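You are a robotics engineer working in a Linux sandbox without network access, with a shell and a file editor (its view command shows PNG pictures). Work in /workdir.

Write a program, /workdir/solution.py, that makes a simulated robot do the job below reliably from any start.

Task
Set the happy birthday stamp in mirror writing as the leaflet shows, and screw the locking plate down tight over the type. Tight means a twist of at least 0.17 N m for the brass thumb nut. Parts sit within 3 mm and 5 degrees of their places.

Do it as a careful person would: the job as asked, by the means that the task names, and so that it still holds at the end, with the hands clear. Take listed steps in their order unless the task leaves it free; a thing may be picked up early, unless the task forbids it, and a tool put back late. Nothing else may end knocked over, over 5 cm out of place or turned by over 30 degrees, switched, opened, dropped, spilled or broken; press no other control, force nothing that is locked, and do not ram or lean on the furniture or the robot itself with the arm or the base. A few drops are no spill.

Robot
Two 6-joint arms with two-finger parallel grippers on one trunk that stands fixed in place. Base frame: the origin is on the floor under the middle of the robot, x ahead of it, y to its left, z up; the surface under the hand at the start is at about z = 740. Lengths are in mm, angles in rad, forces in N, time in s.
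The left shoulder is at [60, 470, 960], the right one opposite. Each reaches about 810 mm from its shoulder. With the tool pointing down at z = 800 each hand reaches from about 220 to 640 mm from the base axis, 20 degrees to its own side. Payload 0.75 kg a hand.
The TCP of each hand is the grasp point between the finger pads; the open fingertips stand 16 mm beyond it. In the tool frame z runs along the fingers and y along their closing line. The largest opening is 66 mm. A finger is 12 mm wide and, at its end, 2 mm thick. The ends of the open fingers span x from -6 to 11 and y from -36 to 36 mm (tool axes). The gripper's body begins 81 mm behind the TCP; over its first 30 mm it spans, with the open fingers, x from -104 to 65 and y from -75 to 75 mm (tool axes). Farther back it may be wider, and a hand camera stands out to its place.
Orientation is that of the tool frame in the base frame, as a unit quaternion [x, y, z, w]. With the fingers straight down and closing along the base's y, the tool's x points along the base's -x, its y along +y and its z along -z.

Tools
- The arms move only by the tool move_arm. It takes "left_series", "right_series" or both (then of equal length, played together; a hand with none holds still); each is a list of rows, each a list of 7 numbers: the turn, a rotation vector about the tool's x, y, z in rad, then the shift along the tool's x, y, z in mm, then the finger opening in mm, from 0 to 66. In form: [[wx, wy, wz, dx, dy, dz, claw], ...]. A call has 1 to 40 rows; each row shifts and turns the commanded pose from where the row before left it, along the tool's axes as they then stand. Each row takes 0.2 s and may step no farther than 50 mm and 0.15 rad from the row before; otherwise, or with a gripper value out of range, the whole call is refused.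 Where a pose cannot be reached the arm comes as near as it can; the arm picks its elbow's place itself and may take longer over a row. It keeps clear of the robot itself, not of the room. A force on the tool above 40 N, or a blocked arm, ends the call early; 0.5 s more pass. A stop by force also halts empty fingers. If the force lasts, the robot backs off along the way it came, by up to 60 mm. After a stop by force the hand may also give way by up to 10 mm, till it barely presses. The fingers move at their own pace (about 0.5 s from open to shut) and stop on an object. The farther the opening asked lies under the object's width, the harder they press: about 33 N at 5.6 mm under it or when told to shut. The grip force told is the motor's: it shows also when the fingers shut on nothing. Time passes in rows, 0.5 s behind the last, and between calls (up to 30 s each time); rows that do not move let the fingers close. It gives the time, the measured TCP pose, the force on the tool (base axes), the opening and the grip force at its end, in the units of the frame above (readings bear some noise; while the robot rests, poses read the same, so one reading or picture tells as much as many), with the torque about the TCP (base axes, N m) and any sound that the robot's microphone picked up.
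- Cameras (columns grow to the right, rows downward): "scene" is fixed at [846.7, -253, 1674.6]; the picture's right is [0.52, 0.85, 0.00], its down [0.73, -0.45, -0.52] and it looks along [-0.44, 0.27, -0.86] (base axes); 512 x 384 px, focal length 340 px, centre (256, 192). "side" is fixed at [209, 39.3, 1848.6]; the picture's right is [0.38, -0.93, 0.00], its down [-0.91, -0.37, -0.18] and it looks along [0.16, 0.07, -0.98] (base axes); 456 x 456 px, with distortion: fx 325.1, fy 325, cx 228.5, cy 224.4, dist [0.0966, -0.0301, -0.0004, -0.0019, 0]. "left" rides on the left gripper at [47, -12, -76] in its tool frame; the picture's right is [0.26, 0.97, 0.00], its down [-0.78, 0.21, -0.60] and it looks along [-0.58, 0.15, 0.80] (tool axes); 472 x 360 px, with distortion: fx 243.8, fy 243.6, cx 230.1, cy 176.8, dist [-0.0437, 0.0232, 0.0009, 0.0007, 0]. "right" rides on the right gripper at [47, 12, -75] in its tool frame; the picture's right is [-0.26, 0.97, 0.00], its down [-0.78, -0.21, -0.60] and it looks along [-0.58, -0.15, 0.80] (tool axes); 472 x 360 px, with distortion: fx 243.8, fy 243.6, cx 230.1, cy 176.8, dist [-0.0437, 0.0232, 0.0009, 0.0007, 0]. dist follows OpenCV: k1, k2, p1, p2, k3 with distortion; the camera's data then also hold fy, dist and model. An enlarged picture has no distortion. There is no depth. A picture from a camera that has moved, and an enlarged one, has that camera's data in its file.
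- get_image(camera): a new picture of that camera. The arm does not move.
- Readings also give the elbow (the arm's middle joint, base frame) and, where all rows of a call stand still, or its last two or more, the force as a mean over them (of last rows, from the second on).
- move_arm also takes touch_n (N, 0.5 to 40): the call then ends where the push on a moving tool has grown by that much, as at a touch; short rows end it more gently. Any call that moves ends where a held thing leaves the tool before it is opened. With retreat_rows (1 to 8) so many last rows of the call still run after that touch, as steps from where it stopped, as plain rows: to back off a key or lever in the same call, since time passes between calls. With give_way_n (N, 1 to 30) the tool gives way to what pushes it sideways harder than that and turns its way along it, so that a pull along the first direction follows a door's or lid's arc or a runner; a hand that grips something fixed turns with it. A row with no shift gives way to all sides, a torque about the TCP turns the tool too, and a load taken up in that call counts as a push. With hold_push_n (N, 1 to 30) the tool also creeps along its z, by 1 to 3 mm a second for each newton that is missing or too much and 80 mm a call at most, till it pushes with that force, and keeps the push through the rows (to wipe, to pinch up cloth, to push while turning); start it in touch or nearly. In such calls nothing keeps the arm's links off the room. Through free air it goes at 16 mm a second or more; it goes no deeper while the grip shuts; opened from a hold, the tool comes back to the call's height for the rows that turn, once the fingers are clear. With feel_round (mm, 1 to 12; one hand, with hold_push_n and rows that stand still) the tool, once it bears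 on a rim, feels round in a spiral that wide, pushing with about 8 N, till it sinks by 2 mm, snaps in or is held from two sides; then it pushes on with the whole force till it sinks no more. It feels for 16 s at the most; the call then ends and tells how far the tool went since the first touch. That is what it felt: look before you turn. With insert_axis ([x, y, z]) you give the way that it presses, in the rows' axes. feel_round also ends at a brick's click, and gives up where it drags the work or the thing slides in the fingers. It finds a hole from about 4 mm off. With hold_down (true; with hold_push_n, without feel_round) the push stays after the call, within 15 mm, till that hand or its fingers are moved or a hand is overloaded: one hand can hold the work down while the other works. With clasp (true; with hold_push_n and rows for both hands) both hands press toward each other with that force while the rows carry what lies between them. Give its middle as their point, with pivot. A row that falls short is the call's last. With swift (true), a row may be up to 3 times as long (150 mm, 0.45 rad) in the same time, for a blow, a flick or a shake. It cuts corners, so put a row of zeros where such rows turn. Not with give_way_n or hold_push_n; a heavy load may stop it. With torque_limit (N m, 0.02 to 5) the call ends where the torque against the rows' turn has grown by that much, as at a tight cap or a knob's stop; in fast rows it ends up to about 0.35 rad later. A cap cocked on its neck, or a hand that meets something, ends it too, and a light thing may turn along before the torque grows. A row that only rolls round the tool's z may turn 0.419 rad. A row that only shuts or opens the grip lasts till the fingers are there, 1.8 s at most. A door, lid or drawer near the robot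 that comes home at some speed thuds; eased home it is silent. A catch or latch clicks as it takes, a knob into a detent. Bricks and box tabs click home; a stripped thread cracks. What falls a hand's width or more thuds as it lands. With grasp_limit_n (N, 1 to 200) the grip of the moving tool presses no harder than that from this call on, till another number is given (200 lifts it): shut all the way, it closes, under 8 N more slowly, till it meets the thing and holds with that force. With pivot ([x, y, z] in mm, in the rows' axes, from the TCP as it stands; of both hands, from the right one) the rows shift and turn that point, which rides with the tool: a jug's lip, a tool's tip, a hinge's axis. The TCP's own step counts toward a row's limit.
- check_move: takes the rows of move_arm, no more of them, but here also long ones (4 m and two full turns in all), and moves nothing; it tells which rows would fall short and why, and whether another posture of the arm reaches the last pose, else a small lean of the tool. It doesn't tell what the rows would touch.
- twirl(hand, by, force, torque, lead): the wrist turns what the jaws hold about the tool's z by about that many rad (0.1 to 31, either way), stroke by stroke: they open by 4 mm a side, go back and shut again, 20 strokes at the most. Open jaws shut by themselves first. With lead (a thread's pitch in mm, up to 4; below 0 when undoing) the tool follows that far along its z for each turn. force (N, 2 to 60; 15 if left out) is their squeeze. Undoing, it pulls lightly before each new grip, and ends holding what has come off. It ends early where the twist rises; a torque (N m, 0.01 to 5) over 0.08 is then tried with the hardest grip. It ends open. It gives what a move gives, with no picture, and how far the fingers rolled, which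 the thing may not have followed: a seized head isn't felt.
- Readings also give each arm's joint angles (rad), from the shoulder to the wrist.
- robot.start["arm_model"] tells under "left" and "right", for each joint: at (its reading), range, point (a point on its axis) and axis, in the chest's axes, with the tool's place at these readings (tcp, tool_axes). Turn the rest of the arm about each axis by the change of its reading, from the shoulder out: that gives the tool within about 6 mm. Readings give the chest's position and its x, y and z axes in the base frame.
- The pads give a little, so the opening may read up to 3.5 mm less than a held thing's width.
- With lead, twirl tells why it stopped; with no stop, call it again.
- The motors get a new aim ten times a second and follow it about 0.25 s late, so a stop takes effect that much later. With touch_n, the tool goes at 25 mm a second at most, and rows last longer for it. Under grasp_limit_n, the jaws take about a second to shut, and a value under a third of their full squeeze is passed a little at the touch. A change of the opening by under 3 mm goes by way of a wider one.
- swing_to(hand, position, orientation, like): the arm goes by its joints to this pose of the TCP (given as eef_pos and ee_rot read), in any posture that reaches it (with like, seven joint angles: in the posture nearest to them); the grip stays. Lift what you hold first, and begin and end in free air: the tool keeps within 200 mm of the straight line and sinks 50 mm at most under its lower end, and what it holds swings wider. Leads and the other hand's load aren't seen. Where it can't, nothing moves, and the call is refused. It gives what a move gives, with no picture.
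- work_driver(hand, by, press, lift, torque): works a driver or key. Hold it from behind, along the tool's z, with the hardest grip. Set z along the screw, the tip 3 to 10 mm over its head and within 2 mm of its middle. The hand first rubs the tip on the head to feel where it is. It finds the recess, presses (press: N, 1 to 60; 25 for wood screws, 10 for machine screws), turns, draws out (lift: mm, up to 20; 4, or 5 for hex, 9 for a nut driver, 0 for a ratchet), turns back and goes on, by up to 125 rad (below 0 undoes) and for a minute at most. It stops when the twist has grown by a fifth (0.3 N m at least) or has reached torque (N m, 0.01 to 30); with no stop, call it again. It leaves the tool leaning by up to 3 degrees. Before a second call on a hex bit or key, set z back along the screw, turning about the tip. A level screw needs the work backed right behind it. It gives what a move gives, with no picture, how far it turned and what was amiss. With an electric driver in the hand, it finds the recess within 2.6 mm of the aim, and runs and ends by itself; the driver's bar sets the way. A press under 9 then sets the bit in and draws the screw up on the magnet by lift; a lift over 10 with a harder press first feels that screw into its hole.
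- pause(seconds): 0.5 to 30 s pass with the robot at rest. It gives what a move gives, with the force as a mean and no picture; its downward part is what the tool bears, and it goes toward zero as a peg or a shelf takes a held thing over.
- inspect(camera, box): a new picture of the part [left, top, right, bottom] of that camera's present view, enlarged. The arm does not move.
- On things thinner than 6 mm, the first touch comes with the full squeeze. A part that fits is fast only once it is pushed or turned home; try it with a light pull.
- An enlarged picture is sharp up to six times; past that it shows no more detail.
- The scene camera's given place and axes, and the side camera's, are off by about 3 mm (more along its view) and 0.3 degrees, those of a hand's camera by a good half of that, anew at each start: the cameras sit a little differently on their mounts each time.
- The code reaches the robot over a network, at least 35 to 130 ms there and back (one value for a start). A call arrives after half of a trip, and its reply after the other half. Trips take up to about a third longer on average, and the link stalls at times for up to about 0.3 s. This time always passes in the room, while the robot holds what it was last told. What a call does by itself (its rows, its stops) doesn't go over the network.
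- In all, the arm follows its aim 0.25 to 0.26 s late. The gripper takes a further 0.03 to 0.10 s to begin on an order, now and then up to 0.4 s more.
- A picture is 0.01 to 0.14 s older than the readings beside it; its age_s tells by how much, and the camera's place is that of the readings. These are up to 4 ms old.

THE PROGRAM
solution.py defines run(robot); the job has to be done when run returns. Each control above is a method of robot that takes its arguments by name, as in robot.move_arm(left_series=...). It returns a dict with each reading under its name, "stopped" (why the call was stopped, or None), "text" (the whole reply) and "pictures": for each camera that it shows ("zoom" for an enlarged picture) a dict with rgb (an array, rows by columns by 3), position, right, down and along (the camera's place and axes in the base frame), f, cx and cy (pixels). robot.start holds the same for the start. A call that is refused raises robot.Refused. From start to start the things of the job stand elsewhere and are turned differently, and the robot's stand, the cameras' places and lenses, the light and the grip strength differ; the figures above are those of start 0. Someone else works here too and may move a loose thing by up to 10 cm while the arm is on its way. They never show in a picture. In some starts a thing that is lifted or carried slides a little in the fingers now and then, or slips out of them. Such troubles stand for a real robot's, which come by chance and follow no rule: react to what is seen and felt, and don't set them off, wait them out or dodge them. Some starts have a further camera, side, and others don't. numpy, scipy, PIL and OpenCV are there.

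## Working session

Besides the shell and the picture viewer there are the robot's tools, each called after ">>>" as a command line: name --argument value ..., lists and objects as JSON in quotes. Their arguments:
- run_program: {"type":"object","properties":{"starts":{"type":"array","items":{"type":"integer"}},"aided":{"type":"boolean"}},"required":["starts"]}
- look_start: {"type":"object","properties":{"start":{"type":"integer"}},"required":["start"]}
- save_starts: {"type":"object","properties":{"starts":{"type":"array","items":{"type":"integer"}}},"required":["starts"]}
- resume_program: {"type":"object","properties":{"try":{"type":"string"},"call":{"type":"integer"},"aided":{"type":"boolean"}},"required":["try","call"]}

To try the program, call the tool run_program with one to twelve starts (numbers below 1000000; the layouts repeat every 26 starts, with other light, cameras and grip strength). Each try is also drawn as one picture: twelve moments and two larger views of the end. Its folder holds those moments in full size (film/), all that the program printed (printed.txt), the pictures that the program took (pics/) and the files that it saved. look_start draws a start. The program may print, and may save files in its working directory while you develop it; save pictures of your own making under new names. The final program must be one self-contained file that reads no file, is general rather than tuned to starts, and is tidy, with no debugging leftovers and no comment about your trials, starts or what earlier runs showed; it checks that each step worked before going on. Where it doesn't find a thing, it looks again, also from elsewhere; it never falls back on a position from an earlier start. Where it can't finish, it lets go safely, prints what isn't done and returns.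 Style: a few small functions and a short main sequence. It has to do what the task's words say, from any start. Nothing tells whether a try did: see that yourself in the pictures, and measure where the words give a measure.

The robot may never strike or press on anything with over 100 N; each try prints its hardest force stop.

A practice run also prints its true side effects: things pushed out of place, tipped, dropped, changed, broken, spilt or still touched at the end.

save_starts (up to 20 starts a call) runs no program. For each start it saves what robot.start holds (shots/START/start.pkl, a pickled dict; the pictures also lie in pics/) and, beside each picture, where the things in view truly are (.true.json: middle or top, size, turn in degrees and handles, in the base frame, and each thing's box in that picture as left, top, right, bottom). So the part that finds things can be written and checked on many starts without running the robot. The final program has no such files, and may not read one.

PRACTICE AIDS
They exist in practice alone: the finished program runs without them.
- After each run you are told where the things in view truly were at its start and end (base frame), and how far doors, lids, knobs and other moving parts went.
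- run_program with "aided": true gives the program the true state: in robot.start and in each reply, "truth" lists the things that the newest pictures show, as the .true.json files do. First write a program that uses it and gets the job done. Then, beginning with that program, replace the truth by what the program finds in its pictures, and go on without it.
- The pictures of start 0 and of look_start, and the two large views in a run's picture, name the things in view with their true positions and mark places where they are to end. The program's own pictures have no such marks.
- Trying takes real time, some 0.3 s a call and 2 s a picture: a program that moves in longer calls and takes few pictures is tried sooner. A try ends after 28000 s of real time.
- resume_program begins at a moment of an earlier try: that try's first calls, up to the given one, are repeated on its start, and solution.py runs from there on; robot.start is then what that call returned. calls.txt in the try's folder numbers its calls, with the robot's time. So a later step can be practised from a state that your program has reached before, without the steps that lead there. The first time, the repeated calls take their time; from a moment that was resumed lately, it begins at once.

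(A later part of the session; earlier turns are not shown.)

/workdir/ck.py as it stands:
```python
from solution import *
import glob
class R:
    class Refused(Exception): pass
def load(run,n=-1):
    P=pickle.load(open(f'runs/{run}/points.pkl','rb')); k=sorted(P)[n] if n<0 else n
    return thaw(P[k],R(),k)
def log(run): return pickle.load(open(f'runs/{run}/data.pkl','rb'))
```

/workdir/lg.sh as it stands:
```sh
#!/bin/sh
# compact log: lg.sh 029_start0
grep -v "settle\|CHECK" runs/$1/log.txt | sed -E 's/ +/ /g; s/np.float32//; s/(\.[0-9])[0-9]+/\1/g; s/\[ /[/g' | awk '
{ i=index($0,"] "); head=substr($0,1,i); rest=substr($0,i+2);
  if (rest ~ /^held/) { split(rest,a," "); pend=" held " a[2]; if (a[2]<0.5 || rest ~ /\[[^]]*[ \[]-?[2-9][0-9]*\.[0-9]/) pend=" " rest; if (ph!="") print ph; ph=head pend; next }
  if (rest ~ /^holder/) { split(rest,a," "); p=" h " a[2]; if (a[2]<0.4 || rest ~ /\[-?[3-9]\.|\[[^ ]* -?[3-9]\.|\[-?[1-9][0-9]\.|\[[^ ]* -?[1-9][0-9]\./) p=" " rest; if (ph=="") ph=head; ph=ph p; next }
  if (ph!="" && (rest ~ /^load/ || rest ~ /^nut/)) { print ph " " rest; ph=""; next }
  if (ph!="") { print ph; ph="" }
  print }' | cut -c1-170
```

```bash
cd /workdir && for s in 1 15; do echo == $s; ./lg.sh 031_start$s | awk '/plan plate/{f=1} f' | head -75; done
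```

```text
== 1
[173 t891 c485] plan plate [644. 33. 759.] left 35.7 False tilt 32.1 327
[174 t904 c488] hover 0.8 [4.6 -0.2 -0.8 -1.8 0.7 0. ]
[174 t912 c493] put [-1.3 2.8 -0.6 0.1 -0.1 -0.3]
[175 t917 c497] hover 0.8 [-1.0 3.3 -0.0 -1.7 0.8 -0.9]
[175 t917 c497] plan plate [624. 46. 759.] left 13.2 True tilt 45.8 158
[176 t924 c499] hover 0.8 [0.6 0.6 0.2 1.4 -1.2 0.1]
[176 t931 c504] held 0.6
[177 t933 c506] held 0.7 holder 0.7 [-3.3 0.4 -0.1 -0.1 0.1 -0.4] load [-1.9 1.4 58.7 0.2 -0.6 0.1]
[178 t937 c509] held 0.7 h 0.6 load [0.1 -2.6 31.1 -0.8 0.3 -0.0]
[179 t937 c509] line [1.4 0.4 1.5] 0.4
[179 t939 c511] held 0.7 h 0.5 load [-2.8 -3.1 32.7 -1.3 0.7 0. ]
[180 t939 c511] line [-1.3 0.2 -1.4] -0.0
[180 t940 c513] held 0.7 h 0.5 load [-2.3 -4.6 32.6 -1.4 0.6 0.1 ]
[181 t940 c513] line [-0.8 -1.2 -0.9] -1.7
[181 t942 c515] held 0.7 h 0.5 load [-1.9 -2.5 31.6 -1.0 0.3 0. ]
[182 t942 c515] line [-0.6 0.6 -0.6] -0.0
[182 t945 c517] held 0.2 [-0.0 -0.0 0. 0.0 0.1 -0.1] 58.3 h 0.5 load [-2.3 -0.1 19.0 0.1 -0.0 -0.2]
[183 t950 c519] held 0.2 [0.0 -0.1 -0.3 -0. 0.2 -0.1] 58.3 h 0.5 load [-0.7 -1.0 19.4 -0.1 0.4 -0.2]
[184 t955 c521] held 0.2 [0.0 -0.0 -0.2 -0.0 -0.0 -0.0] 58.3 holder 0.5 [-3.2 0.8 0.0 -0.0 0.0 -0.3 ] load [-3.5 -0.7 18.7 0.0 0.5 0.1]
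[185 t957 c523] held 0.2 [0.1 -0.0 -0.1 -0.1 -0.0 -0.4] 58.3 h 0.4 load [-4.0 -0.0 36.9 1.0 0.2 0.1]
[186 t961 c526] held 0.6 [0.4 0.0 -2.3 -0.3 -9.0 -0.1] 58.3 h 0.5 load [-2.4 -3.0 33.1 -1.9 -8.5 -0.4]
[187 t961 c526] line [-0.9 0.4 -0.9] 8.3
[187 t963 c528] held 0.6 h 0.5 load [-1.3 -3. 32.3 -1.2 -8.3 -0.1]
[188 t963 c528] line [0.1 0.3 0.1] 3.2
[188 t966 c530] held 0.7 [-2.0 0.0 5.4 -0.2 16.8 0.1] 58.3 h 0.5 load [-1.2 0.3 18.3 0.4 7.8 -0.1]
[189 t971 c532] held 0.6 h 0.6 load [-1.3 -0.4 17.7 0.1 8.7 0.0]
[190 t975 c534] held 0.6 h 0.6 load [-1.4 -0.6 18.2 0.0 8.7 0.1]
[191 t977 c536] held 0.6 h 0.6 load [-2.0 -1.5 39.3 0.7 8.7 0.1]
[192 t981 c539] held 0.7 h 0.6 load [-3.1 -3.2 32.4 -1.2 0.1 -0.1]
[193 t981 c539] line [-1.5 -0.0 -1.2] 2.1
[193 t983 c541] held 0.7 h 0.6 load [-0.6 -3.5 30.7 -1. -0.2 0.0]
[194 t983 c541] line [0.7 -0.7 0.5] -0.9
[194 t985 c543] held 0.7 h 0.6 load [-2.6 -2.7 31.9 -1.0 -0.0 -0.2]
[195 t985 c543] line [-1.1 0.3 -0.9] 4.5
[195 t988 c545] held 0.7 h 0.7 load [-1.2 0.6 16.9 0.3 -0.4 -0.0]
[196 t992 c547] held 0.7 h 0.5 load [-1.3 0.4 9.2 0.6 -1.1 -0.5]
[197 t997 c549] held 0.6 h 0.6 load [-1.3 -0.8 -0.6 1.1 -1.2 0.4]
[198 t1000 c552] h 0.6
[199 t1000 c552] SET plate 0.7 [0.0 0.6 -0.1 -0.9 0.1 -0.0] 0 None
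[199 t1000 c552] plan nut [461. -279. 742.] right 0.9 True tilt 0.6 143
[200 t1010 c555] hover 0.7 [0.1 -2.8 8.2 -0.9 0.3 -0.0]
[200 t1016 c560] held 0.6 [0.5 -1.1 2.7 -1.5 -0.5 0. ] 23.9
[201 t1020 c562] held 0.6 h 0.5 load [-1.9 -4.6 22.7 -0.2 -0.2 -0.3]
[202 t1023 c564] held 0.6 h 0.5 load [-0.1 -1.5 2.9 -0.2 -0.2 -0.0]
[203 t1028 c566] held 0.6 h 0.5 load [-0.6 1.1 -4.2 0.4 -0.0 0.0]
[204 t1034 c569] h 0.6 nut 0.6 [111.8 -1.1 30.0 0.1 0.0 0.5] [-1.0 -2.6 15.5]
[205 t1040 c573] h 0.6 nut 0.6 [111.8 -1.2 29.7 0.6 0.2 -0.0] [-0.1 -0.2 18.3]
[206 t1046 c575] stroke 2.7 23.5 0.0
[206 t1049 c577] h 0.5 nut 0.6 [111.8 -1.6 28.7 0.6 0.4 0.7] [-2.1 -1.4 18.6]
[207 t1056 c579] stroke 2.7 23.5 0.0
[207 t1060 c581] h 0.5 nut 0.6 [111.7 -1.8 27.9 0.2 0.0 0.5] [-1.9 -1.2 21.0]
[208 t1068 c583] stroke 2.7 23.7 0.0
[208 t1071 c585] h 0.5 nut 0.6 [111.7 -1.7 27.5 0.9 0.3 0.6 ] [-0.2 -2.1 18.3]
[209 t1079 c587] stroke 2.7 23.8 0.0
[209 t1083 c589] h 0.5 nut 0.6 [111.6 -2.0 26.0 0.9 0.2 0.7] [-1.7 -0.4 21.4]
[210 t1090 c591] stroke 2.7 23.5 0.0
[210 t1094 c593] h 0.4 nut 0.5 [111.5 -1.6 25.4 0.6 0.0 0.8] [-0.2 -2.2 17.1]
[211 t1109 c595] stroke 2.7 23.4 0.0
[211 t1113 c597] h 0.5 nut 0.6 [112.0 -1.5 24.9 0.8 0.2 1.5] [-2.0 -1.3 18.7]
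[212 t1129 c599] stroke 2.7 23.6 0.0
[212 t1133 c601] h 0.5 nut 0.6 [112.1 -1.4 24.7 0.7 0.0 1.2] [-1.4 -2.1 20.6]
[213 t1142 c603] stopped stopped in row 19 (right hand): the torque grew by the amount asked; the commanded pose is now the measured one
[213 t1143 c604] stroke -0.3 23.8 -0.0
[213 t1145 c606] h 0.5 nut 0.6 [112.2 -1.6 24.1 0.6 0.2 0.5] [-1.6 -0.7 18.0]
[214 t1149 c608] stopped stopped in row 2 (right hand): the torque grew by the amount asked; the commanded pose is now the measured one
[214 t1149 c609] stroke -2.7 23.8 -0.0
[214 t1152 c611] plan nut [574. 358. 742.] left 124.0 True tilt 0.6 33
[215 t1164 c614] hover 0.7 [-0.0 0.7 7.9 1.1 1.5 0.0]
[215 t1168 c618] held 0.6 [-0.2 0.9 2.1 0.2 0.4 0. ] 24.1
[216 t1173 c620] held 0.7 h 0.6 load [2.4 -0.0 22.5 -0.5 0.4 -0.1]
[217 t1176 c622] held 0.6 h 0.6 load [1.1 0.0 3.9 -0.2 0.2 -0.2]
[218 t1180 c624] held 0.6 h 0.5 load [2.2 -0.5 -7.7 -0.7 0.7 -0.7]
[219 t1186 c627] h 0.6 nut 0.6 [-112.0 -1.0 29.8 1.2 -0.4 0.2] [0.8 -2.1 13.2]
[220 t1192 c632] h 0.6 nut 0.6 [-111.7 -0.7 30.2 -0.0 0.4 -0.0] [1.1 -0.4 15.4]
[221 t1198 c637] h 0.6 nut 0.5 [-111.7 -0.5 30.0 0.1 0.4 -0.2 ] [0.5 -0.1 15.4 ]
== 15
[171 t918 c477] plan plate [587. -12. 759.] right 24.4 False tilt 23.2 358
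[172 t933 c480] hover 0.8 [-3.6 -2.9 1.0 -0.9 -0.2 0.1]
[172 t940 c485] put [0.9 -1.9 -3.0 -0.0 -0.0 0.0]
[173 t944 c489] hover 0.8 [0.0 -2.7 -0.2 -0.7 -0.1 -0.8 ]
[173 t944 c489] plan plate [573. -28. 759.] right 6.9 True tilt 40.1 276
[174 t946 c491] hover 0.8 [0.7 -0.7 2.0 0.8 -0.1 -0.2]
[174 t955 c498] held 0.6
[175 t957 c500] held 0.6 h 0.6 load [-3.0 -0.9 51.8 0.5 1.1 -0.1]
[176 t961 c503] held 0.7 h 0.6 load [0.9 -1.2 28.0 -0.2 -0.8 0.1 ]
[177 t961 c503] line [1.0 0.4 0.9 ] -1.7
[177 t963 c505] held 0.6 h 0.6 load [3.6 -2.6 32.0 -0.5 -1.4 0.1 ]
[178 t963 c505] line [-0.8 1.5 -0.7] -1.7
[178 t964 c507] held 0.7 h 0.6 load [1.8 -1.3 30.3 0.2 -0.8 -0.1]
[179 t964 c507] line [0.6 0.3 0.5] 2.1
[179 t968 c509] held 0.7 h 0.6 load [-0.2 0.3 15.1 0.7 -0.0 -0.1 ]
[180 t972 c511] held 0.6 h 0.7 load [0.4 0.1 7.7 0.7 0.4 -0.0]
[181 t976 c513] held 0.6 h 0.7 load [1.0 -0.6 2.3 0.5 0.6 -0.0]
[182 t980 c516] h 0.6
[183 t980 c516] SET plate 0.7 [0.7 -0.4 -0.0 0.4 -0.1 -0.2] 0 None
[183 t980 c516] plan nut [361. 32. 750.] left 0.4 True tilt 0.3 55
[184 t990 c519] hover 0.7 [3.2 0.2 2.0 -1.0 0.7 -0.0]
[184 t996 c524] held 0.6
[185 t1000 c526] held 0.6 h 0.6 load [0.1 0.0 24.3 0.2 0.4 -0.1]
[186 t1002 c528] held 0.6 h 0.6 load [-0.0 0.2 1.4 0.3 -0.1 0.1]
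[187 t1007 c530] held 0.5 h 0.5 load [0.7 0.4 -7.5 0.6 -0.0 -0.0]
[188 t1016 c533] h 0.7 nut 0.5 [112.0 1.4 29.4 -0.6 0.6 0.8] [1.3 -0.9 13.2]
[189 t1022 c538] h 0.7 nut 0.6 [111.7 1.2 29.8 0.3 -0.2 -0.2 ] [-0.1 -1.0 15.8]
[190 t1028 c543] h 0.7 nut 0.6 [111.7 1.3 29.5 0.2 -0.2 0. ] [1.1 1.3 15.9]
[191 t1033 c547] h 0.6 nut 0.6 [111.8 1.1 29.3 0.2 -0.2 -0.1] [-0.6 -1.1 17.8]
[192 t1041 c549] stroke 2.7 23.1 0.0
[192 t1045 c551] h 0.6 nut 0.6 [111.7 1.4 29.2 -0.0 -0.2 0.6] [-0.6 0.3 18.6]
[193 t1053 c553] stroke 2.7 23.5 0.0
[193 t1057 c555] h 0.6 nut 0.6 [111.8 1.1 28.2 -0.0 -0.2 -0.3] [-0.8 1.3 19.9]
[194 t1064 c557] stroke 2.7 23.5 0.0
[194 t1068 c559] h 0.6 nut 0.6 [111.8 1.0 27.3 0.2 -0.2 -0.2] [-0.1 -0.1 20.6 ]
[195 t1075 c561] stroke 2.7 23.5 0.0
[195 t1078 c563] h 0.6 nut 0.6 [111.7 1.0 26.3 0.1 -0.2 -0.1] [-0.8 0.6 18.7]
[196 t1085 c565] stroke 2.7 23.7 0.0
[196 t1089 c567] h 0.6 nut 0.6 [111.8 1.2 25.3 0.3 -0.2 0.0] [-0.0 0.2 19.9]
[197 t1104 c569] stroke 2.7 23.4 0.0
[197 t1107 c571] h 0.6 nut 0.6 [111.7 1.2 24.3 0.3 -0.3 0.0] [-0.5 0.0 21.2]
[198 t1117 c573] stopped stopped in row 28 (left hand): the torque grew by the amount asked; the commanded pose is now the measured one
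[198 t1118 c574] stroke 0.9 23.4 0.0
[198 t1121 c576] plan nut [498. -369. 742.] right 3.6 True tilt 51.8 132
[199 t1130 c579] hover 0.6 [-2.5 11.1 -2.8 -2.4 1.1 0.6]
[199 t1130 c579] plan nut [495. -359. 749.] right 7.3 True tilt 49.3 132
[200 t1132 c581] hover 0.6 [-0.2 -1.2 1.4 -0.6 1.4 0.9]
[200 t1137 c586] held 0.6
[201 t1141 c588] held 0.7 [-0.0 -0.0 -0.0 -2.4 -0.2 0.0] 23.4 h 0.5 load [3. -0.7 23.3 -2.4 -0.5 0.1]
[202 t1144 c590] held 0.7 h 0.5 load [3.2 -1.9 4.1 -0.9 -0.4 0.5]
[203 t1149 c592] held 0.7 h 0.5 load [1.3 -2.0 -0.3 -0.1 0.2 0.6]
[204 t1152 c595] held 0.7 h 0.5 load [1.1 -2.0 -0.4 -0.2 0.2 0.1]
[205 t1156 c597] held 0.7 h 0.5 load [0.8 -1.2 -0.8 0.1 -0.1 -0.2]
[206 t1160 c600] held 0.7 h 0.5 load [1.4 -0.3 2.1 -0.3 0.0 0.2]
[207 t1164 c602] held 0.6 h 0.5 load [1.3 1.9 -8.1 -0.2 1. 0.7]
[208 t1173 c605] h 0.5 nut 0.6 [-112.1 1.8 29.1 -0.4 -0.2 0.3] [-2.3 -3.4 12.0]
[209 t1180 c611] h 0.5 nut 0.6 [-111.9 1.4 29.3 -0.2 -0.0 -0.0] [3.2 -1.8 16.9]
[210 t1188 c613] stroke 2.7 23.3 0.0
[210 t1193 c615] h 0.5 nut 0.6 [-111.8 1.4 28.6 -0.6 -0.4 0.1] [-1.3 0.1 18.5]
[211 t1199 c617] stroke 2.7 23.4 0.0
[211 t1203 c619] h 0.5 nut 0.6 [-111.9 1.6 27.9 -0.4 -0.4 0.4] [-0.2 -2.2 18.5]
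[212 t1211 c621] stroke 2.7 23.7 0.0
[212 t1214 c623] h 0.5 nut 0.6 [-111.9 1.5 26.7 -0.6 -0.0 1.0] [1.3 -3.3 16.3 ]
[213 t1221 c629] h 0.5 nut 0.6 [-111.8 1.0 26.8 0. 0.0 -0.1] [1.7 -0.2 18.1]
[214 t1229 c631] stroke 2.7 23.3 0.0
[214 t1233 c633] h 0.5 nut 0.5 [-112.0 1.3 25.5 -0.6 -0.4 0.5] [-0.5 -2.0 17.9]
[215 t1245 c635] stopped stopped in row 31 (right hand): the torque grew by the amount asked; the commanded pose is now the measured one
[215 t1246 c636] stroke 1.4 23.4 -0.0
[215 t1249 c638] h 0.5 nut 0.6 [-111.9 1.0 25.4 -0.6 -0.4 0.9] [-2.1 -1.8 17.2]
[216 t1253 c640] stopped stopped in row 4 (right hand): the torque grew by the amount asked; the commanded pose is now the measured one
[216 t1253 c641] stroke -2.6 23.6 0.0
[216 t1267 c646] h 0.5
[216 t1274 c649] stud right 23.3 2.9 198
[216 t1277 c651] h 0.6
[216 t1282 c653] stud left 23.5 -1.7 66
```

```bash
cd /workdir && ./lg.sh 031_start7 | awk '/plan plate/{f=1} f' | head -150 | cut -c1-120
```

```text
[159 t823 c429] plan plate [587. -13. 759.] right 23.6 False tilt 23.2 358
[160 t830 c431] hover 0.8 [-0.4 -0.0 1.2 -1.3 -0.5 0.4]
[160 t837 c436] put [-0.0 1.5 -4.7 0.6 0.4 0.1]
[161 t842 c440] hover 0.8 [0.6 2.1 0.8 -1.2 -0.8 0.9]
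[161 t842 c440] plan plate [569. -27. 760.] right 5.6 True tilt 30.8 262
[162 t844 c442] hover 0.8 [0.7 -1.0 0.7 0.8 0.2 -0.2]
[162 t852 c448] held 0.6
[163 t855 c450] held 0.6 h 0.6 load [2.4 2.1 56.9 0.1 0.6 0.2]
[164 t859 c453] held 0.7 h 0.6 load [4.5 -2.0 30.7 -0.3 -0.9 0.1]
[165 t859 c453] line [1.6 -0.1 -1.0] -2.9
[165 t860 c455] held 0.7 h 0.6 load [3.5 -2.3 30.1 -0.3 -0.8 -0.1]
[166 t860 c455] line [0.8 -0.5 -0.5 ] 1.9
[166 t864 c457] held 0.7 h 0.6 load [1.8 -1.4 24.7 0.2 0.3 -0.3]
[167 t868 c459] held 0.7 h 0.6 load [4.2 -2.1 24.6 0.1 0.5 -0.5]
[168 t873 c461] held 0.7 h 0.6 load [4.9 -2.6 24.6 -0.0 0.8 -0.4]
[169 t875 c463] held 0.6 h 0.6 load [3.4 -1.8 40.0 0.2 0.5 -0.6]
[170 t879 c466] held 0.7 h 0.6 load [2.6 -4.1 30.5 -0.7 -0.8 -0.1]
[171 t879 c466] line [-0.1 -2.2 0.0] 3.2
[171 t881 c468] held 0.7 h 0.6 load [2.7 -0.8 30.6 0.1 -0.9 0.0]
[172 t881 c468] line [-0.1 1.0 0.1] -1.4
[172 t883 c470] held 0.7 h 0.6 load [3.7 -2.2 31.1 -0.0 -0.9 -0.0]
[173 t883 c470] line [0.7 -0.2 -0.4] 1.4
[173 t886 c472] held 0.7 h 0.6 load [2.7 -2.6 24.9 0.2 0.2 -0.2]
[174 t891 c474] held 0.7 h 0.6 load [4.6 -3.2 24.9 0.2 0.4 -0.5]
[175 t895 c476] held 0.7 h 0.6 load [5.5 -3.5 24.9 0.0 0.7 -0.5 ]
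[176 t898 c478] held 0.6 h 0.6 load [5.1 -3.1 40.4 0.6 1.0 -0.7]
[177 t901 c481] held 0.7 h 0.6 load [4.2 -2.6 32.8 -0.6 -1.0 0.2]
[178 t901 c481] line [0.8 -0.4 -0.6] -3.5
[178 t905 c483] held 0.7 h 0.6 load [3.4 -1.9 24.8 0.0 0.2 -0.1]
[179 t909 c485] held 0.7 h 0.6 load [5.8 -2.4 24.5 -0.0 0.4 -0.5]
[180 t914 c487] held 0.7 h 0.6 load [6.4 -3.1 24.6 -0.1 0.4 -0.4]
[181 t916 c489] held 0.6 h 0.6 load [7.5 -2.5 42.3 0.4 0.6 0.0]
[182 t920 c492] held 0.6 h 0.6 load [4.3 -1.6 30.6 -0.6 -0.9 -0.1]
[183 t920 c492] line [1.5 0.2 -1.0] 2.7
[183 t922 c494] held 0.6 h 0.6 load [2.6 -1.8 29.3 -0.8 -0.4 0.1 ]
[184 t922 c494] line [0.1 -0.1 -0.0] -1.6
[184 t925 c496] held 0.6 h 0.6 load [2.2 -1.4 24.8 -0.2 0.5 -0.0]
[185 t929 c498] held 0.7 h 0.6 load [4.9 -1.9 24.5 -0.3 0.5 0.0]
[186 t934 c500] held 0.6 h 0.6 load [6.1 -1.8 24.4 -0.4 0.8 -0.1]
[187 t936 c502] held 0.6 h 0.6 load [7.2 -2.2 40.7 0.2 1.5 -0.5]
[188 t942 c504] resync [0.7 -42.2 84. 8.2 -41.4 -23.5]
[188 t943 c506] held 0.5
[188 t944 c507] put [-12.8 17.4 32.0 -0.0 0.6 0.2]
[189 t948 c511] hover 0.3 [-8.6 14.0 0.9 1.9 0.4 0.2]
[189 t948 c511] plan plate [574. -22. 760.] right 22.6 False tilt 13.8 353
[190 t952 c513] hover 0.8 [-3.7 5.2 0.9 -1.9 -1.3 0.2 ]
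[190 t960 c519] put [-0.4 1.5 2.5 -0.3 -0.4 0.0]
[191 t965 c523] hover 0.8 [-1.8 2.0 0.4 -1.1 -0.6 -0.1]
[191 t965 c523] plan plate [568. -30. 759.] right 5.2 True tilt 30.7 262
[191 t968 c524] resync [1.6 -11.9 24.0 -3.9 -16.7 -3.7]
[192 t968 c526] hover 0.8 [0.5 -1.3 1.8 0.8 -0.1 -0.4]
[192 t973 c529] missed 0.0
[193 t982 c533] locate plate 0.2 [693.1 -53.9 767.9 0.0 -0.0 8.0]
[194 t989 c535] locate plate 0.8 [566.9 -28.9 757.2 -0.5 0.1 70.7]
[194 t989 c535] plan plate [567. -29. 759.] right 5.4 True tilt 29.5 262
[195 t1008 c537] hover 0.8 [0.1 -1.7 1.6 0.8 -1.1 -0.2]
[195 t1015 c542] missed 0.0
[196 t1026 c546] locate plate 0.3 [467.5 -40.6 767. 0.1 0.4 -20.8]
[197 t1033 c548] locate plate 0.8 [581.6 -33.4 757.5 -0.3 -0.1 68.9 ]
[197 t1033 c548] plan plate [582. -33. 759.] right 6.3 True tilt 30.1 262
[198 t1052 c550] hover 0.8 [0.2 -0.6 2.3 1.4 -0.3 -0.2]
[198 t1060 c555] missed 0.0
[199 t1069 c559] locate plate 0.2 [710.6 81.2 792.4 0. 0.3 26.6]
[200 t1076 c561] locate plate 0.8 [602.8 -37.3 757.6 0.1 -0.4 -113.5]
[200 t1076 c561] plan plate [603. -37. 759.] right 8.1 True tilt 44.9 157
[201 t1090 c563] hover 0.7 [7.7 1.2 -0.9 -0.5 -0.2 -0.5]
[201 t1101 c571] held 0.7
[202 t1104 c573] held 0.7 holder 0.6 [3.8 -1.4 -0.7 0.1 -0.6 -0.9 ] load [-0.6 0.1 59.7 -0.0 -0.6 1.1]
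[203 t1108 c576] held 0.7 h 0.5 load [-0.1 1.4 31.4 1.1 0.7 0.8 ]
[204 t1108 c576] line [-2.9 0.6 2.8] -14.0
[204 t1110 c578] held 0.7 h 0.5 load [-2.7 2.2 34.1 0.5 1.5 -0.4]
[205 t1110 c578] line [-0.9 0.3 0.9] 7.9
[205 t1111 c580] held 0.7 h 0.5 load [-4.4 3.6 36.3 1.3 2.3 0.0]
[206 t1111 c580] line [0.3 -0.7 -0.3] -0.9
[206 t1113 c582] held 0.7 h 0.5 load [-4.2 3.2 36.3 0.8 2.3 -0.2]
[207 t1113 c582] line [0.1 -0.3 -0.1] 3.6
[207 t1116 c584] held 0.6 h 0.5 load [-2.5 0.4 24.7 -0.0 -0.5 -0.1]
[208 t1121 c586] held 0.7 h 0.5 load [-4.5 2.6 24.4 0.5 -0.6 -0.9]
[209 t1126 c588] held 0.7 h 0.5 load [-4.8 2.5 24.3 0.7 -0.6 -1.0]
[210 t1128 c590] held 0.7 h 0.6 load [-1.7 3.0 41.9 0.8 -1.1 -0.9]
[211 t1131 c593] held 0.7 h 0.4 load [-2. 1.5 30.2 1.0 0.5 -0.4]
[212 t1131 c593] line [-0.7 0.4 0.8] 7.5
[212 t1136 c595] held 0.7 h 0.5 load [-3.0 2.2 31.1 1.7 0.9 -0.1]
[213 t1136 c595] line [0.0 -0.0 -0.0] 2.1
[213 t1139 c597] held 0.7 h 0.6 load [-2.0 0.7 24.3 0.5 -0.7 0.3]
[214 t1143 c599] held 0.7 h 0.5 load [-3.5 1.7 24.0 0.9 -0.7 0.3]
[215 t1148 c601] held 0.7 h 0.4 load [-4.5 2.8 23.8 0.9 -0.8 1.1]
[216 t1150 c603] held 0.7 holder 0.5 [-4.3 -2.1 -0.7 0.0 -0.5 1.1] load [2.0 2.9 41.5 0.8 -1.1 -0.2]
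[217 t1154 c606] held 0.7 holder 0.5 [3.0 0.2 -0.3 0.4 -0.3 -0.7 ] load [-3.5 0.1 30.1 0.7 0.5 0.8]
[218 t1154 c606] line [0.8 1.7 -0.9] -15.1
[218 t1156 c608] held 0.7 h 0.5 load [-3.4 2.6 30.3 0.7 0.4 -0.3]
[219 t1156 c608] line [0.6 -0.6 -0.7] 5.8
[219 t1157 c610] held 0.7 h 0.5 load [-3.4 1.8 29.2 0.6 0.2 -0.2]
[220 t1157 c610] line [0.8 -0.0 -0.9] 4.7
[220 t1160 c612] held 0.7 h 0.5 load [-3.2 2.5 25.0 0.2 -0.7 -0.4]
[221 t1165 c614] held 0.7 h 0.6 load [-6.5 4.3 24.3 0.6 -0.6 -1.5]
[222 t1170 c616] held 0.7 h 0.5 load [-7.6 4.6 24.1 0.8 -0.7 -1.6]
[223 t1172 c618] held 0.7 h 0.5 load [-5.5 4.3 38.9 0.9 -1.1 -1.7]
[224 t1176 c621] held 0.7 h 0.6 load [-1.7 0.9 30.5 0.9 0.6 -0.0]
[225 t1176 c621] line [-1.0 1.1 1.2] 0.7
[225 t1178 c623] held 0.7 h 0.6 load [-3.2 1.3 33.1 1.3 1.3 -0.0]
[226 t1178 c623] line [-0.0 1.2 0.0] 0.4
[226 t1179 c625] held 0.7 h 0.6 load [-1.7 2.7 33.4 1.6 1.3 0.0]
[227 t1179 c625] line [-1.7 -0.1 2.0] -0.9
[227 t1181 c627] held 0.7 h 0.5 load [-3.6 4.3 34.6 1.5 1.7 -0.6]
[228 t1181 c627] line [-0.0 -1.4 0.0] 11.1
[228 t1183 c629] held 0.7 h 0.6 load [-4.5 1.4 35.8 1.6 2.2 0.3]
[229 t1183 c629] line [0.6 1.5 -0.7] -6.5
[229 t1184 c631] held 0.7 h 0.5 load [-3.0 3.4 33.9 2.1 1.5 0.3 ]
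[230 t1184 c631] line [-0.5 -0.7 0.6] -5.2
[230 t1188 c633] held 0.6 h 0.6 load [-2.3 2.7 25.4 1.1 -0.5 0.1]
[231 t1192 c635] held 0.6 h 0.5 load [-4.8 4.2 24.3 1.0 -0.8 0.1]
[232 t1197 c637] held 0.6 h 0.5 load [-5.3 5.5 24.6 0.8 -0.8 -1.6]
[233 t1199 c639] held 0.6 h 0.6 load [-5.0 3.8 39.8 0.3 -1.0 -0.3]
[234 t1205 c641] resync [12.3 -75.7 136.1 50.8 -49.0 -55.9]
[234 t1205 c643] held 0.6
[234 t1206 c644] put [-8.6 -16.1 34.8 -1.7 1.6 -0.7]
[235 t1211 c648] hover 0.8 [-8.1 -15.7 -1.1 0.2 -0.1 -1.0]
[235 t1211 c648] plan plate [572. -5. 758.] right inf True tilt 50.1 0
[235 t1216 c649] resync [12.6 -30.7 37.8 14.8 -23. 12.2]
[236 t1217 c651] locate plate 0.3 [656.0 -96.1 793.7 -0.1 0. -2.0]
[237 t1225 c653] locate plate 0.8 [570.1 2.2 756.7 -0.0 -0.6 -90.5]
[237 t1225 c653] plan plate [570. 2. 758.] right inf True tilt 50.4 0
[238 t1253 c656] locate plate 0.2 [656. 37.8 792.8 -0.1 -0.0 -7.8]
[239 t1262 c658] locate plate 0.8 [571.9 2.2 757.4 -0.4 -0.2 89.5]
[239 t1262 c658] plan plate [572. 2. 759.] right 25.1 False tilt 23.6 358
[240 t1291 c661] hover 0.8 [-0.6 1.1 0.4 -0.0 -1.2 0.1]
[240 t1298 c665] put [-0.3 2.0 -4.1 0.3 -0.0 -0.1]
[241 t1303 c669] hover 0.8 [1.0 2.8 1.5 -1.3 -0.8 0.7]
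[241 t1303 c669] plan plate [568. -26. 761.] right 6.5 True tilt 30.8 262
[242 t1305 c671] hover 0.8 [-0.0 -1.3 0.6 1.0 0.2 -0.3]
[242 t1316 c679] held 0.7 [-4.6 -0.4 -1.8 0.2 24.9 -0.1] 58.3
[243 t1318 c680] stopped stopped in row 6 (right hand): the held thing left the tool; the commanded pose is now the meas
[243 t1319 c682] GONE 0.0
[244 t1324 c684] locate plate 0.3 [649.2 -104.7 757.2 -0.0 -0.2 -9.8]
[245 t1333 c686] locate plate 0.8 [557.8 -41.9 757.7 -0.3 -0.1 80.2]
[245 t1333 c686] plan plate [558. -41. 759.] right 5.9 True tilt 29.7 262
[246 t1360 c688] hover 0.8 [-0.7 -0.7 1.3 1.0 -0.6 -0.1]
[246 t1367 c694] held 0.6
[247 t1370 c696] held 0.6 holder 0.5 [-3.2 0.9 3.2 0.0 -0.3 0.1 ] load [-5.4 1.8 55.5 0.3 0.3 0.4]
[248 t1375 c699] held 0.7 h 0.6 load [4.3 0.0 31.8 -0.4 -1.4 0.2]
[249 t1375 c699] line [1.1 2.0 -0.7] -4.4
[249 t1377 c701] held 0.7 h 0.6 load [2.0 -1.8 30.2 -1.0 -0.6 0.2]
[250 t1377 c701] line [-0.7 -0.0 0.4] -3.9
[250 t1381 c703] held 0.7 h 0.6 load [2.2 -1.9 24.9 -0.5 0.2 -0.0]
[251 t1387 c705] held 0.7 h 0.6 load [3.5 -2.5 25. -0.6 0.4 -0.2]
[252 t1392 c707] held 0.7 h 0.6 load [4.6 -3.4 24.7 -0.6 0.7 -0.3]
[253 t1394 c709] held 0.6 h 0.6 load [3.1 -1.4 39.2 -0.0 1.0 -0.1]
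[254 t1399 c712] held 0.7 h 0.6 load [1.3 -1.7 29.1 -0.6 -0.6 0.1]
[255 t1399 c712] line [-1.1 -0.0 0.7] -1.8
```

```bash
cd /workdir && for s in 1 15; do echo == $s; awk '/  stud /{f=1} f' runs/031_start$s/log.txt | grep -v "settle\|holder" | tail -22 | cut -c1-700; done; grep -B3 "missed" runs/031_start7/log.txt | cut -c1-100
```

```text
== 1
[229 t1274 c676]   nut 0.66 [-111.99   -0.84   26.99    1.15   -0.76    0.1 ] [-0.47 -0.68 20.  ]
[229 t1282 c678]   stroke 2.75 23.60 0.03
[230 t1286 c680]   nut 0.68 [-111.82   -0.71   26.28   -0.31    0.35   -0.21] [-0.3  -0.32 20.77]
[230 t1293 c682]   stroke 2.75 23.60 0.12
[231 t1297 c684]   nut 0.69 [-111.97   -1.57   25.16   -0.36    0.19    0.36] [-0.27 -0.29 21.08]
[231 t1305 c686] stopped stopped in row 14 (left hand): the torque grew by the amount asked; the commanded pose is now the measured one
[231 t1306 c687]   stroke -1.00 23.50 -0.05
[232 t1308 c689]   nut 0.67 [-111.97   -1.75   25.03   -0.23    0.32   -0.22] [-1.84  1.29 17.51]
[232 t1312 c691] stopped stopped in row 4 (left hand): the torque grew by the amount asked; the commanded pose is now the measured one
[232 t1313 c692]   stroke -2.44 24.10 0.00
[232 t1316 c694] CHECKPOINT 694
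[232 t1320 c695] resync [  4.01  -8.77  26.17  -2.2  -11.31  -2.78]
[232 t1327 c700]   stud right 23.40 2.68 66
[232 t1334 c705]   stud left 23.40 -1.92 198
[232 t1366 c736]   twists [0.   0.   0.   0.   0.21 0.17 0.2  0.22 0.1  0.12 0.12 0.09 0.14 0.13 0.17 0.15 0.18 0.23 0.22 0.29 0.25 0.26 0.16 0.14 0.16 0.35 0.13 0.13 0.21 0.41 0.33]
[232 t1514 c873]   twists [0.   0.   0.   0.   0.11 0.1  0.17 0.13 0.05 0.08 0.15 0.1  0.19 0.15 0.22 0.18 0.25 0.27 0.28 0.27 0.14 0.1  0.07 0.14 0.15 0.1  0.18 0.22 0.2  0.23 0.2  0.2  0.18 0.1  0.07 0.11 0.17 0.15 0.18
 0.23 0.25 0.14 0.21 0.26 0.13 0.11 0.1  0.16 0.22 0.21 0.16 0.18 0.17 0.12 0.1  0.12 0.13 0.1  0.1  0.18 0.22 0.25 0.26 0.3  0.23 0.22 0.2  0.22 0.11 0.15 0.17 0.13 0.16 0.14 0.18 0.19 0.22 0.24
 0.2  0.24 0.22 0.28 0.28 0.26 0.15 0.11 0.09 0.17 0.16 0.16 0.13 0.2  0.18 0.13 0.19 0.17 0.21 0.19 0.11 0.15 0.16 0.15 0.19 0.15 0.12 0.16 0.15 0.15 0.17 0.16 0.17 0.12 0.18 0.17 0.16 0.15 0.23
 0.2  0.22 0.32 0.33]
[232 t1519 c877]   twists [0.   0.   0.   0.   0.39 0.39]
[232 t1552 c908]   twists [0.   0.   0.   0.   0.23 0.25 0.28 0.19 0.29 0.28 0.21 0.21 0.28 0.22 0.27 0.16 0.19 0.23 0.27 0.33 0.17 0.18 0.21 0.41 0.26 0.29 0.28 0.34 0.35]
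[232 t1570 c916] resync [ 14.56 -23.96   4.44  -1.53  10.35  27.02]
== 15
[211 t1199 c617]   stroke 2.75 23.40 0.04
[212 t1203 c619]   nut 0.61 [-111.92    1.61   27.94   -0.43   -0.46    0.49] [-0.2  -2.22 18.51]
[212 t1211 c621]   stroke 2.75 23.70 0.06
[213 t1214 c623]   nut 0.60 [-111.97    1.53   26.72   -0.6    -0.04    1.06] [ 1.36 -3.31 16.3 ]
[214 t1221 c629]   nut 0.64 [-111.88    1.07   26.88    0.      0.04   -0.11] [ 1.78 -0.22 18.11]
[214 t1229 c631]   stroke 2.75 23.30 0.04
[215 t1233 c633]   nut 0.59 [-112.08    1.32   25.55   -0.68   -0.41    0.56] [-0.57 -2.08 17.95]
[215 t1245 c635] stopped stopped in row 31 (right hand): the torque grew by the amount asked; the commanded pose is now the measured one
[215 t1246 c636]   stroke 1.45 23.40 -0.01
[216 t1249 c638]   nut 0.63 [-111.96    1.06   25.42   -0.68   -0.49    0.99] [-2.19 -1.83 17.27]
[216 t1253 c640] stopped stopped in row 4 (right hand): the torque grew by the amount asked; the commanded pose is now the measured one
[216 t1253 c641]   stroke -2.67 23.60 0.03
[216 t1256 c643] CHECKPOINT 643
[216 t1274 c649]   stud right 23.30 2.90 198
[216 t1282 c653]   stud left 23.50 -1.79 66
[216 t1373 c742]   twists [0.   0.   0.   0.   0.16 0.12 0.12 0.12 0.12 0.15 0.15 0.13 0.13 0.13 0.14 0.15 0.15 0.17 0.12 0.11 0.17 0.19 0.16 0.18 0.13 0.13 0.16 0.17 0.14 0.19 0.17 0.17 0.19 0.1  0.15 0.2  0.12 0.2  0.16
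 0.18 0.18 0.2  0.22 0.2  0.22 0.18 0.19 0.18 0.2  0.2  0.24 0.21 0.18 0.22 0.21 0.2  0.17 0.19 0.24 0.22 0.24 0.09 0.12 0.08 0.1  0.19 0.09 0.11 0.15 0.11 0.15 0.18 0.24 0.09 0.24 0.27 0.25 0.27
 0.29 0.32 0.28]
[216 t1396 c764]   twists [0.   0.   0.   0.   0.17 0.13 0.15 0.15 0.16 0.13 0.17 0.12 0.17 0.17 0.16 0.19 0.14 0.13 0.22 0.17 0.38 0.37]
[216 t1409 c776]   twists [0.   0.   0.   0.   0.13 0.11 0.19 0.1  0.15 0.1  0.33 0.34]
[216 t1415 c782]   twists [0.   0.   0.   0.   0.18 0.22 0.32 0.36]
[216 t1429 c789] resync [  1.04  25.44 -12.83  -0.71  -3.16 -10.14]
[192 t968 c526]   hover 0.83 [ 0.57 -1.36  1.85  0.85 -0.12 -0.49]
[192 t970 c527]   settle [-1.14  0.35 -1.69]
[192 t972 c528]   settle [-0.79  0.34 -1.24]
[192 t973 c529]   missed 0.00
--
[195 t1010 c538]   settle [-1.32  0.29 -1.84]
[195 t1012 c540]   settle [-1.22 -0.19 -3.  ]
[195 t1013 c541]   settle [ 0.74 -0.85 -1.  ]
[195 t1015 c542]   missed 0.00
--
[198 t1054 c551]   settle [ 0.89  0.2  -2.68]
[198 t1056 c552]   settle [ 0.87 -0.8  -2.44]
[198 t1057 c553]   settle [-1.68  0.8  -1.35]
[198 t1060 c555]   missed 0.00
```

```bash
cd /workdir && grep -h "\] fixed\|\] cal " runs/02[6-9]*/log.txt runs/03*/log.txt | cut -c1-200 | sed -E 's/ +/ /g' | awk '!s[$0]++' | head -40; cat mk.sh lint.py; sed -n 1,60p an40.py
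```

```text
[4 t9 c8] fixed [ 0.73 407.83 -14.47] [ 0.82 536.81 -14.29] [ 0.81 440.03 -18.09] [ 0.86 637.96 30.25]
[16 t110 c34] cal [414.55 -16.43 749. 0. 0. -90.28] [0.51 0.27 0.46 0.45 0.3 0.32] 12
[4 t9 c8] fixed [ 0.74 514.07 40.32] [ 0.8 645.13 39.05] [ 0.84 542.51 37. ] [ 0.86 754.01 -8.06]
[16 t110 c34] cal [514.64 37.03 749. 0. 0. -89.78] [0.58 0.38 0.34 0.28 0.31 0.24] 12
[4 t8 c8] fixed [ 0.78 484.21 100.09] [ 0.83 589.4 -10.63] [ 0.85 490.43 -14.98] [ 0.86 678.12 -93.49]
[16 t108 c35] cal [481.23 98.77 749. 0. 0. 88.56] [0.41 0.3 0.39 0.16 0.22 0.25] 12
[4 t9 c8] fixed [ 0.77 459.78 76.38] [ 0.77 591.62 90.14] [ 0.88 487.97 74.32] [ 0.9 715.33 68.08]
[16 t110 c34] cal [456.52 90.08 749. 0. 0. -89.78] [0.35 0.3 0.4 0.21 0.21 0.26] 12
[4 t9 c8] fixed [ 0.7 407.97 -14.54] [ 0.84 541.07 -18.55] [ 0.81 440.03 -18.1 ] [ 0.86 637.96 30.25]
[16 t105 c34] cal [413.1 -15.95 749. 0. 0. -90.32] [0.46 0.46 0.22 0.21 0.28 0.17] 12
[4 t8 c8] fixed [ 0.69 514.04 40.58] [ 0.83 644.08 36.12] [ 0.84 542.51 37. ] [ 0.86 754.01 -8.06]
[16 t108 c34] cal [513.79 37.06 749. 0. 0. -89.82] [0.49 0.35 0.59 0.17 0.31 0.12] 12
[4 t8 c8] fixed [ 0.59 415.55 -33.5 ] [ 0.83 590.2 -11.99] [ 0.77 488.85 -11.69] [ 0.86 680.63 -37.56]
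[16 t114 c35] cal [419.37 -38.49 749. 0. 0. -40.84] [0.63 0.43 0.36 0.19 0.42 0.27] 12
[4 t8 c8] fixed [ 0.73 484.13 100.06] [ 0.83 589.45 -10.46] [ 0.85 490.43 -14.99] [ 0.86 678.12 -93.49]
[16 t100 c34] cal [481.09 97.92 749. 0. 0. 88.71] [0.37 0.32 0.38 0.16 0.23 0.26] 12
[4 t9 c8] fixed [ 0.71 459.75 76.57] [ 0.83 591.46 90.2 ] [ 0.88 487.96 74.33] [ 0.9 715.33 68.09]
[16 t106 c34] cal [455.88 89.59 749. 0. 0. -89.75] [0.35 0.4 0.48 0.1 0.18 0.23] 12
[4 t9 c8] fixed [ 0.6 397.08 -38.51] [ 0.86 589.71 -17.52] [ 0.84 488.07 -17.8 ] [ 0.83 701.13 -16.51]
[16 t104 c34] cal [ 394.9 -34.95 749. 0. 0. -100.6 ] [0.44 0.47 0.47 0.24 0.31 0.2 ] 12
[4 t8 c8] fixed [ 0.7 514.04 40.6 ] [ 0.83 644.08 36.12] [ 0.84 542.54 37.03] [ 0.86 754.01 -8.06]
[16 t109 c34] cal [514.32 37.11 749. 0. 0. -89.7 ] [0.61 0.39 0.49 0.26 0.3 0.18] 12
[4 t8 c8] fixed [ 0.59 415.55 -33.5 ] [ 0.83 590.2 -11.99] [ 0.77 488.87 -11.71] [ 0.86 680.63 -37.56]
[16 t117 c35] cal [419.44 -38.01 749. 0. 0. -40.65] [0.54 0.38 0.52 0.2 0.4 0.25] 12
[16 t105 c34] cal [481.74 98.38 749. 0. 0. 88.47] [0.41 0.35 0.37 0.12 0.29 0.27] 12
[4 t9 c8] fixed [ 0.6 397.08 -38.51] [ 0.86 589.7 -17.51] [ 0.84 488.07 -17.8 ] [ 0.83 701.13 -16.51]
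[16 t108 c34] cal [ 394.88 -34.4 749. 0. 0. -100.48] [0.49 0.5 0.33 0.22 0.29 0.29] 12
#!/bin/sh
# mk.sh [run call]: dev build, optionally resuming from a checkpoint
cd /workdir; cat src/*.py dbg.py main.py > solution.py
if [ -n "$1" ]; then python -c "
import pickle,glob;P=pickle.load(open(glob.glob('runs/$1*')[0]+'/points.pkl','rb'));print('RESUME=(%r,%d)'%(P[$2],$2))" >> solution.py; else echo "RESUME=None" >> solution.py; fi
python -c "import solution"
import ast,builtins,sys
t=ast.parse(open('solution.py').read()); names=set(dir(builtins))
for n in ast.walk(t):
    if isinstance(n,(ast.FunctionDef,ast.ClassDef)): names.add(n.name)
    elif isinstance(n,ast.Name) and isinstance(n.ctx,ast.Store): names.add(n.id)
    elif isinstance(n,ast.arg): names.add(n.arg)
    elif isinstance(n,ast.alias): names.add((n.asname or n.name).split('.')[0])
    elif isinstance(n,ast.ExceptHandler) and n.name: names.add(n.name)
print('undefined',{n.id for n in ast.walk(t) if isinstance(n,ast.Name) and n.id not in names})
from ck import *
def nut(R,T=10,r=4.1):
    return Shape([line for z in (0,T) for line in loop(circle(R,z,n=40))+loop(circle(r,z,n=14))],[[(-x,-y,0),(x,y,T)] for x,y,_ in circle(R,0,n=24)[1:6]],3)
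D=[]
for run in ('031_start1','031_start15','031_start7','030_start19','030_start7'):
    for i,l in enumerate(log(run)):
        if l[0] in('hover','nut','observe','lifted'):
            for n,p in l[2]:
                if n=='NUT' and p[2,2]>.97:
                    v=full(l[1]); u=v.project(p[:3,3])
                    if (u>40).all() and (u<v.size-40).all() and (l[0]!='observe' or i<42) and (l[0] in('observe',) or l[0]=='lifted' or l[3]>.5): D.append((l[0],l[1],p,l[2][1][1] if l[0]=='nut' else None))
print(len(D))
for R,T in ((12.6,10),(12.3,10),(12.0,10),(12.0,9),(12,11),(11.8,10)):
    S=nut(R,T); out={}
    for tag,d,p,H in D:
        v=full(dict(d)); 
        if tag in('nut','observe'): v.open[3:-3,3:-3]=1
        c=v.pose[:3,3]; top=apply(p,10*Z); q=shift(*(c-top)*(1-R/12.6))@p@shift(0,0,10-T)
        s,q=fit(S,v,q,(5,5,9,.01,.01,.01),(3,2,2,2))
        t=apply(q,T*Z)
        out.setdefault(tag,[]).append([s,*(apply(inv(H),t) if H is not None else t)])
    line=f"R{R} T{T}"
    for tag in ('observe','hover'):
        a=np.array(out[tag]); a=a[a[:,0]>.4]; line+=f" | {tag} n{len(a)} s{a[:,0].mean():.3f} top {np.median(a[:,3]):.1f}"
    a=np.array(out['nut']); line+=f" | stud s{a[:,0].mean():.3f} |x|{np.median(abs(a[:,1])):.1f} y{np.median(a[:,2]):.1f} top min {np.percentile(a[:,3],4):.1f} max {np.percentile(a[:,3],92):.1f}"
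    print(line)
```

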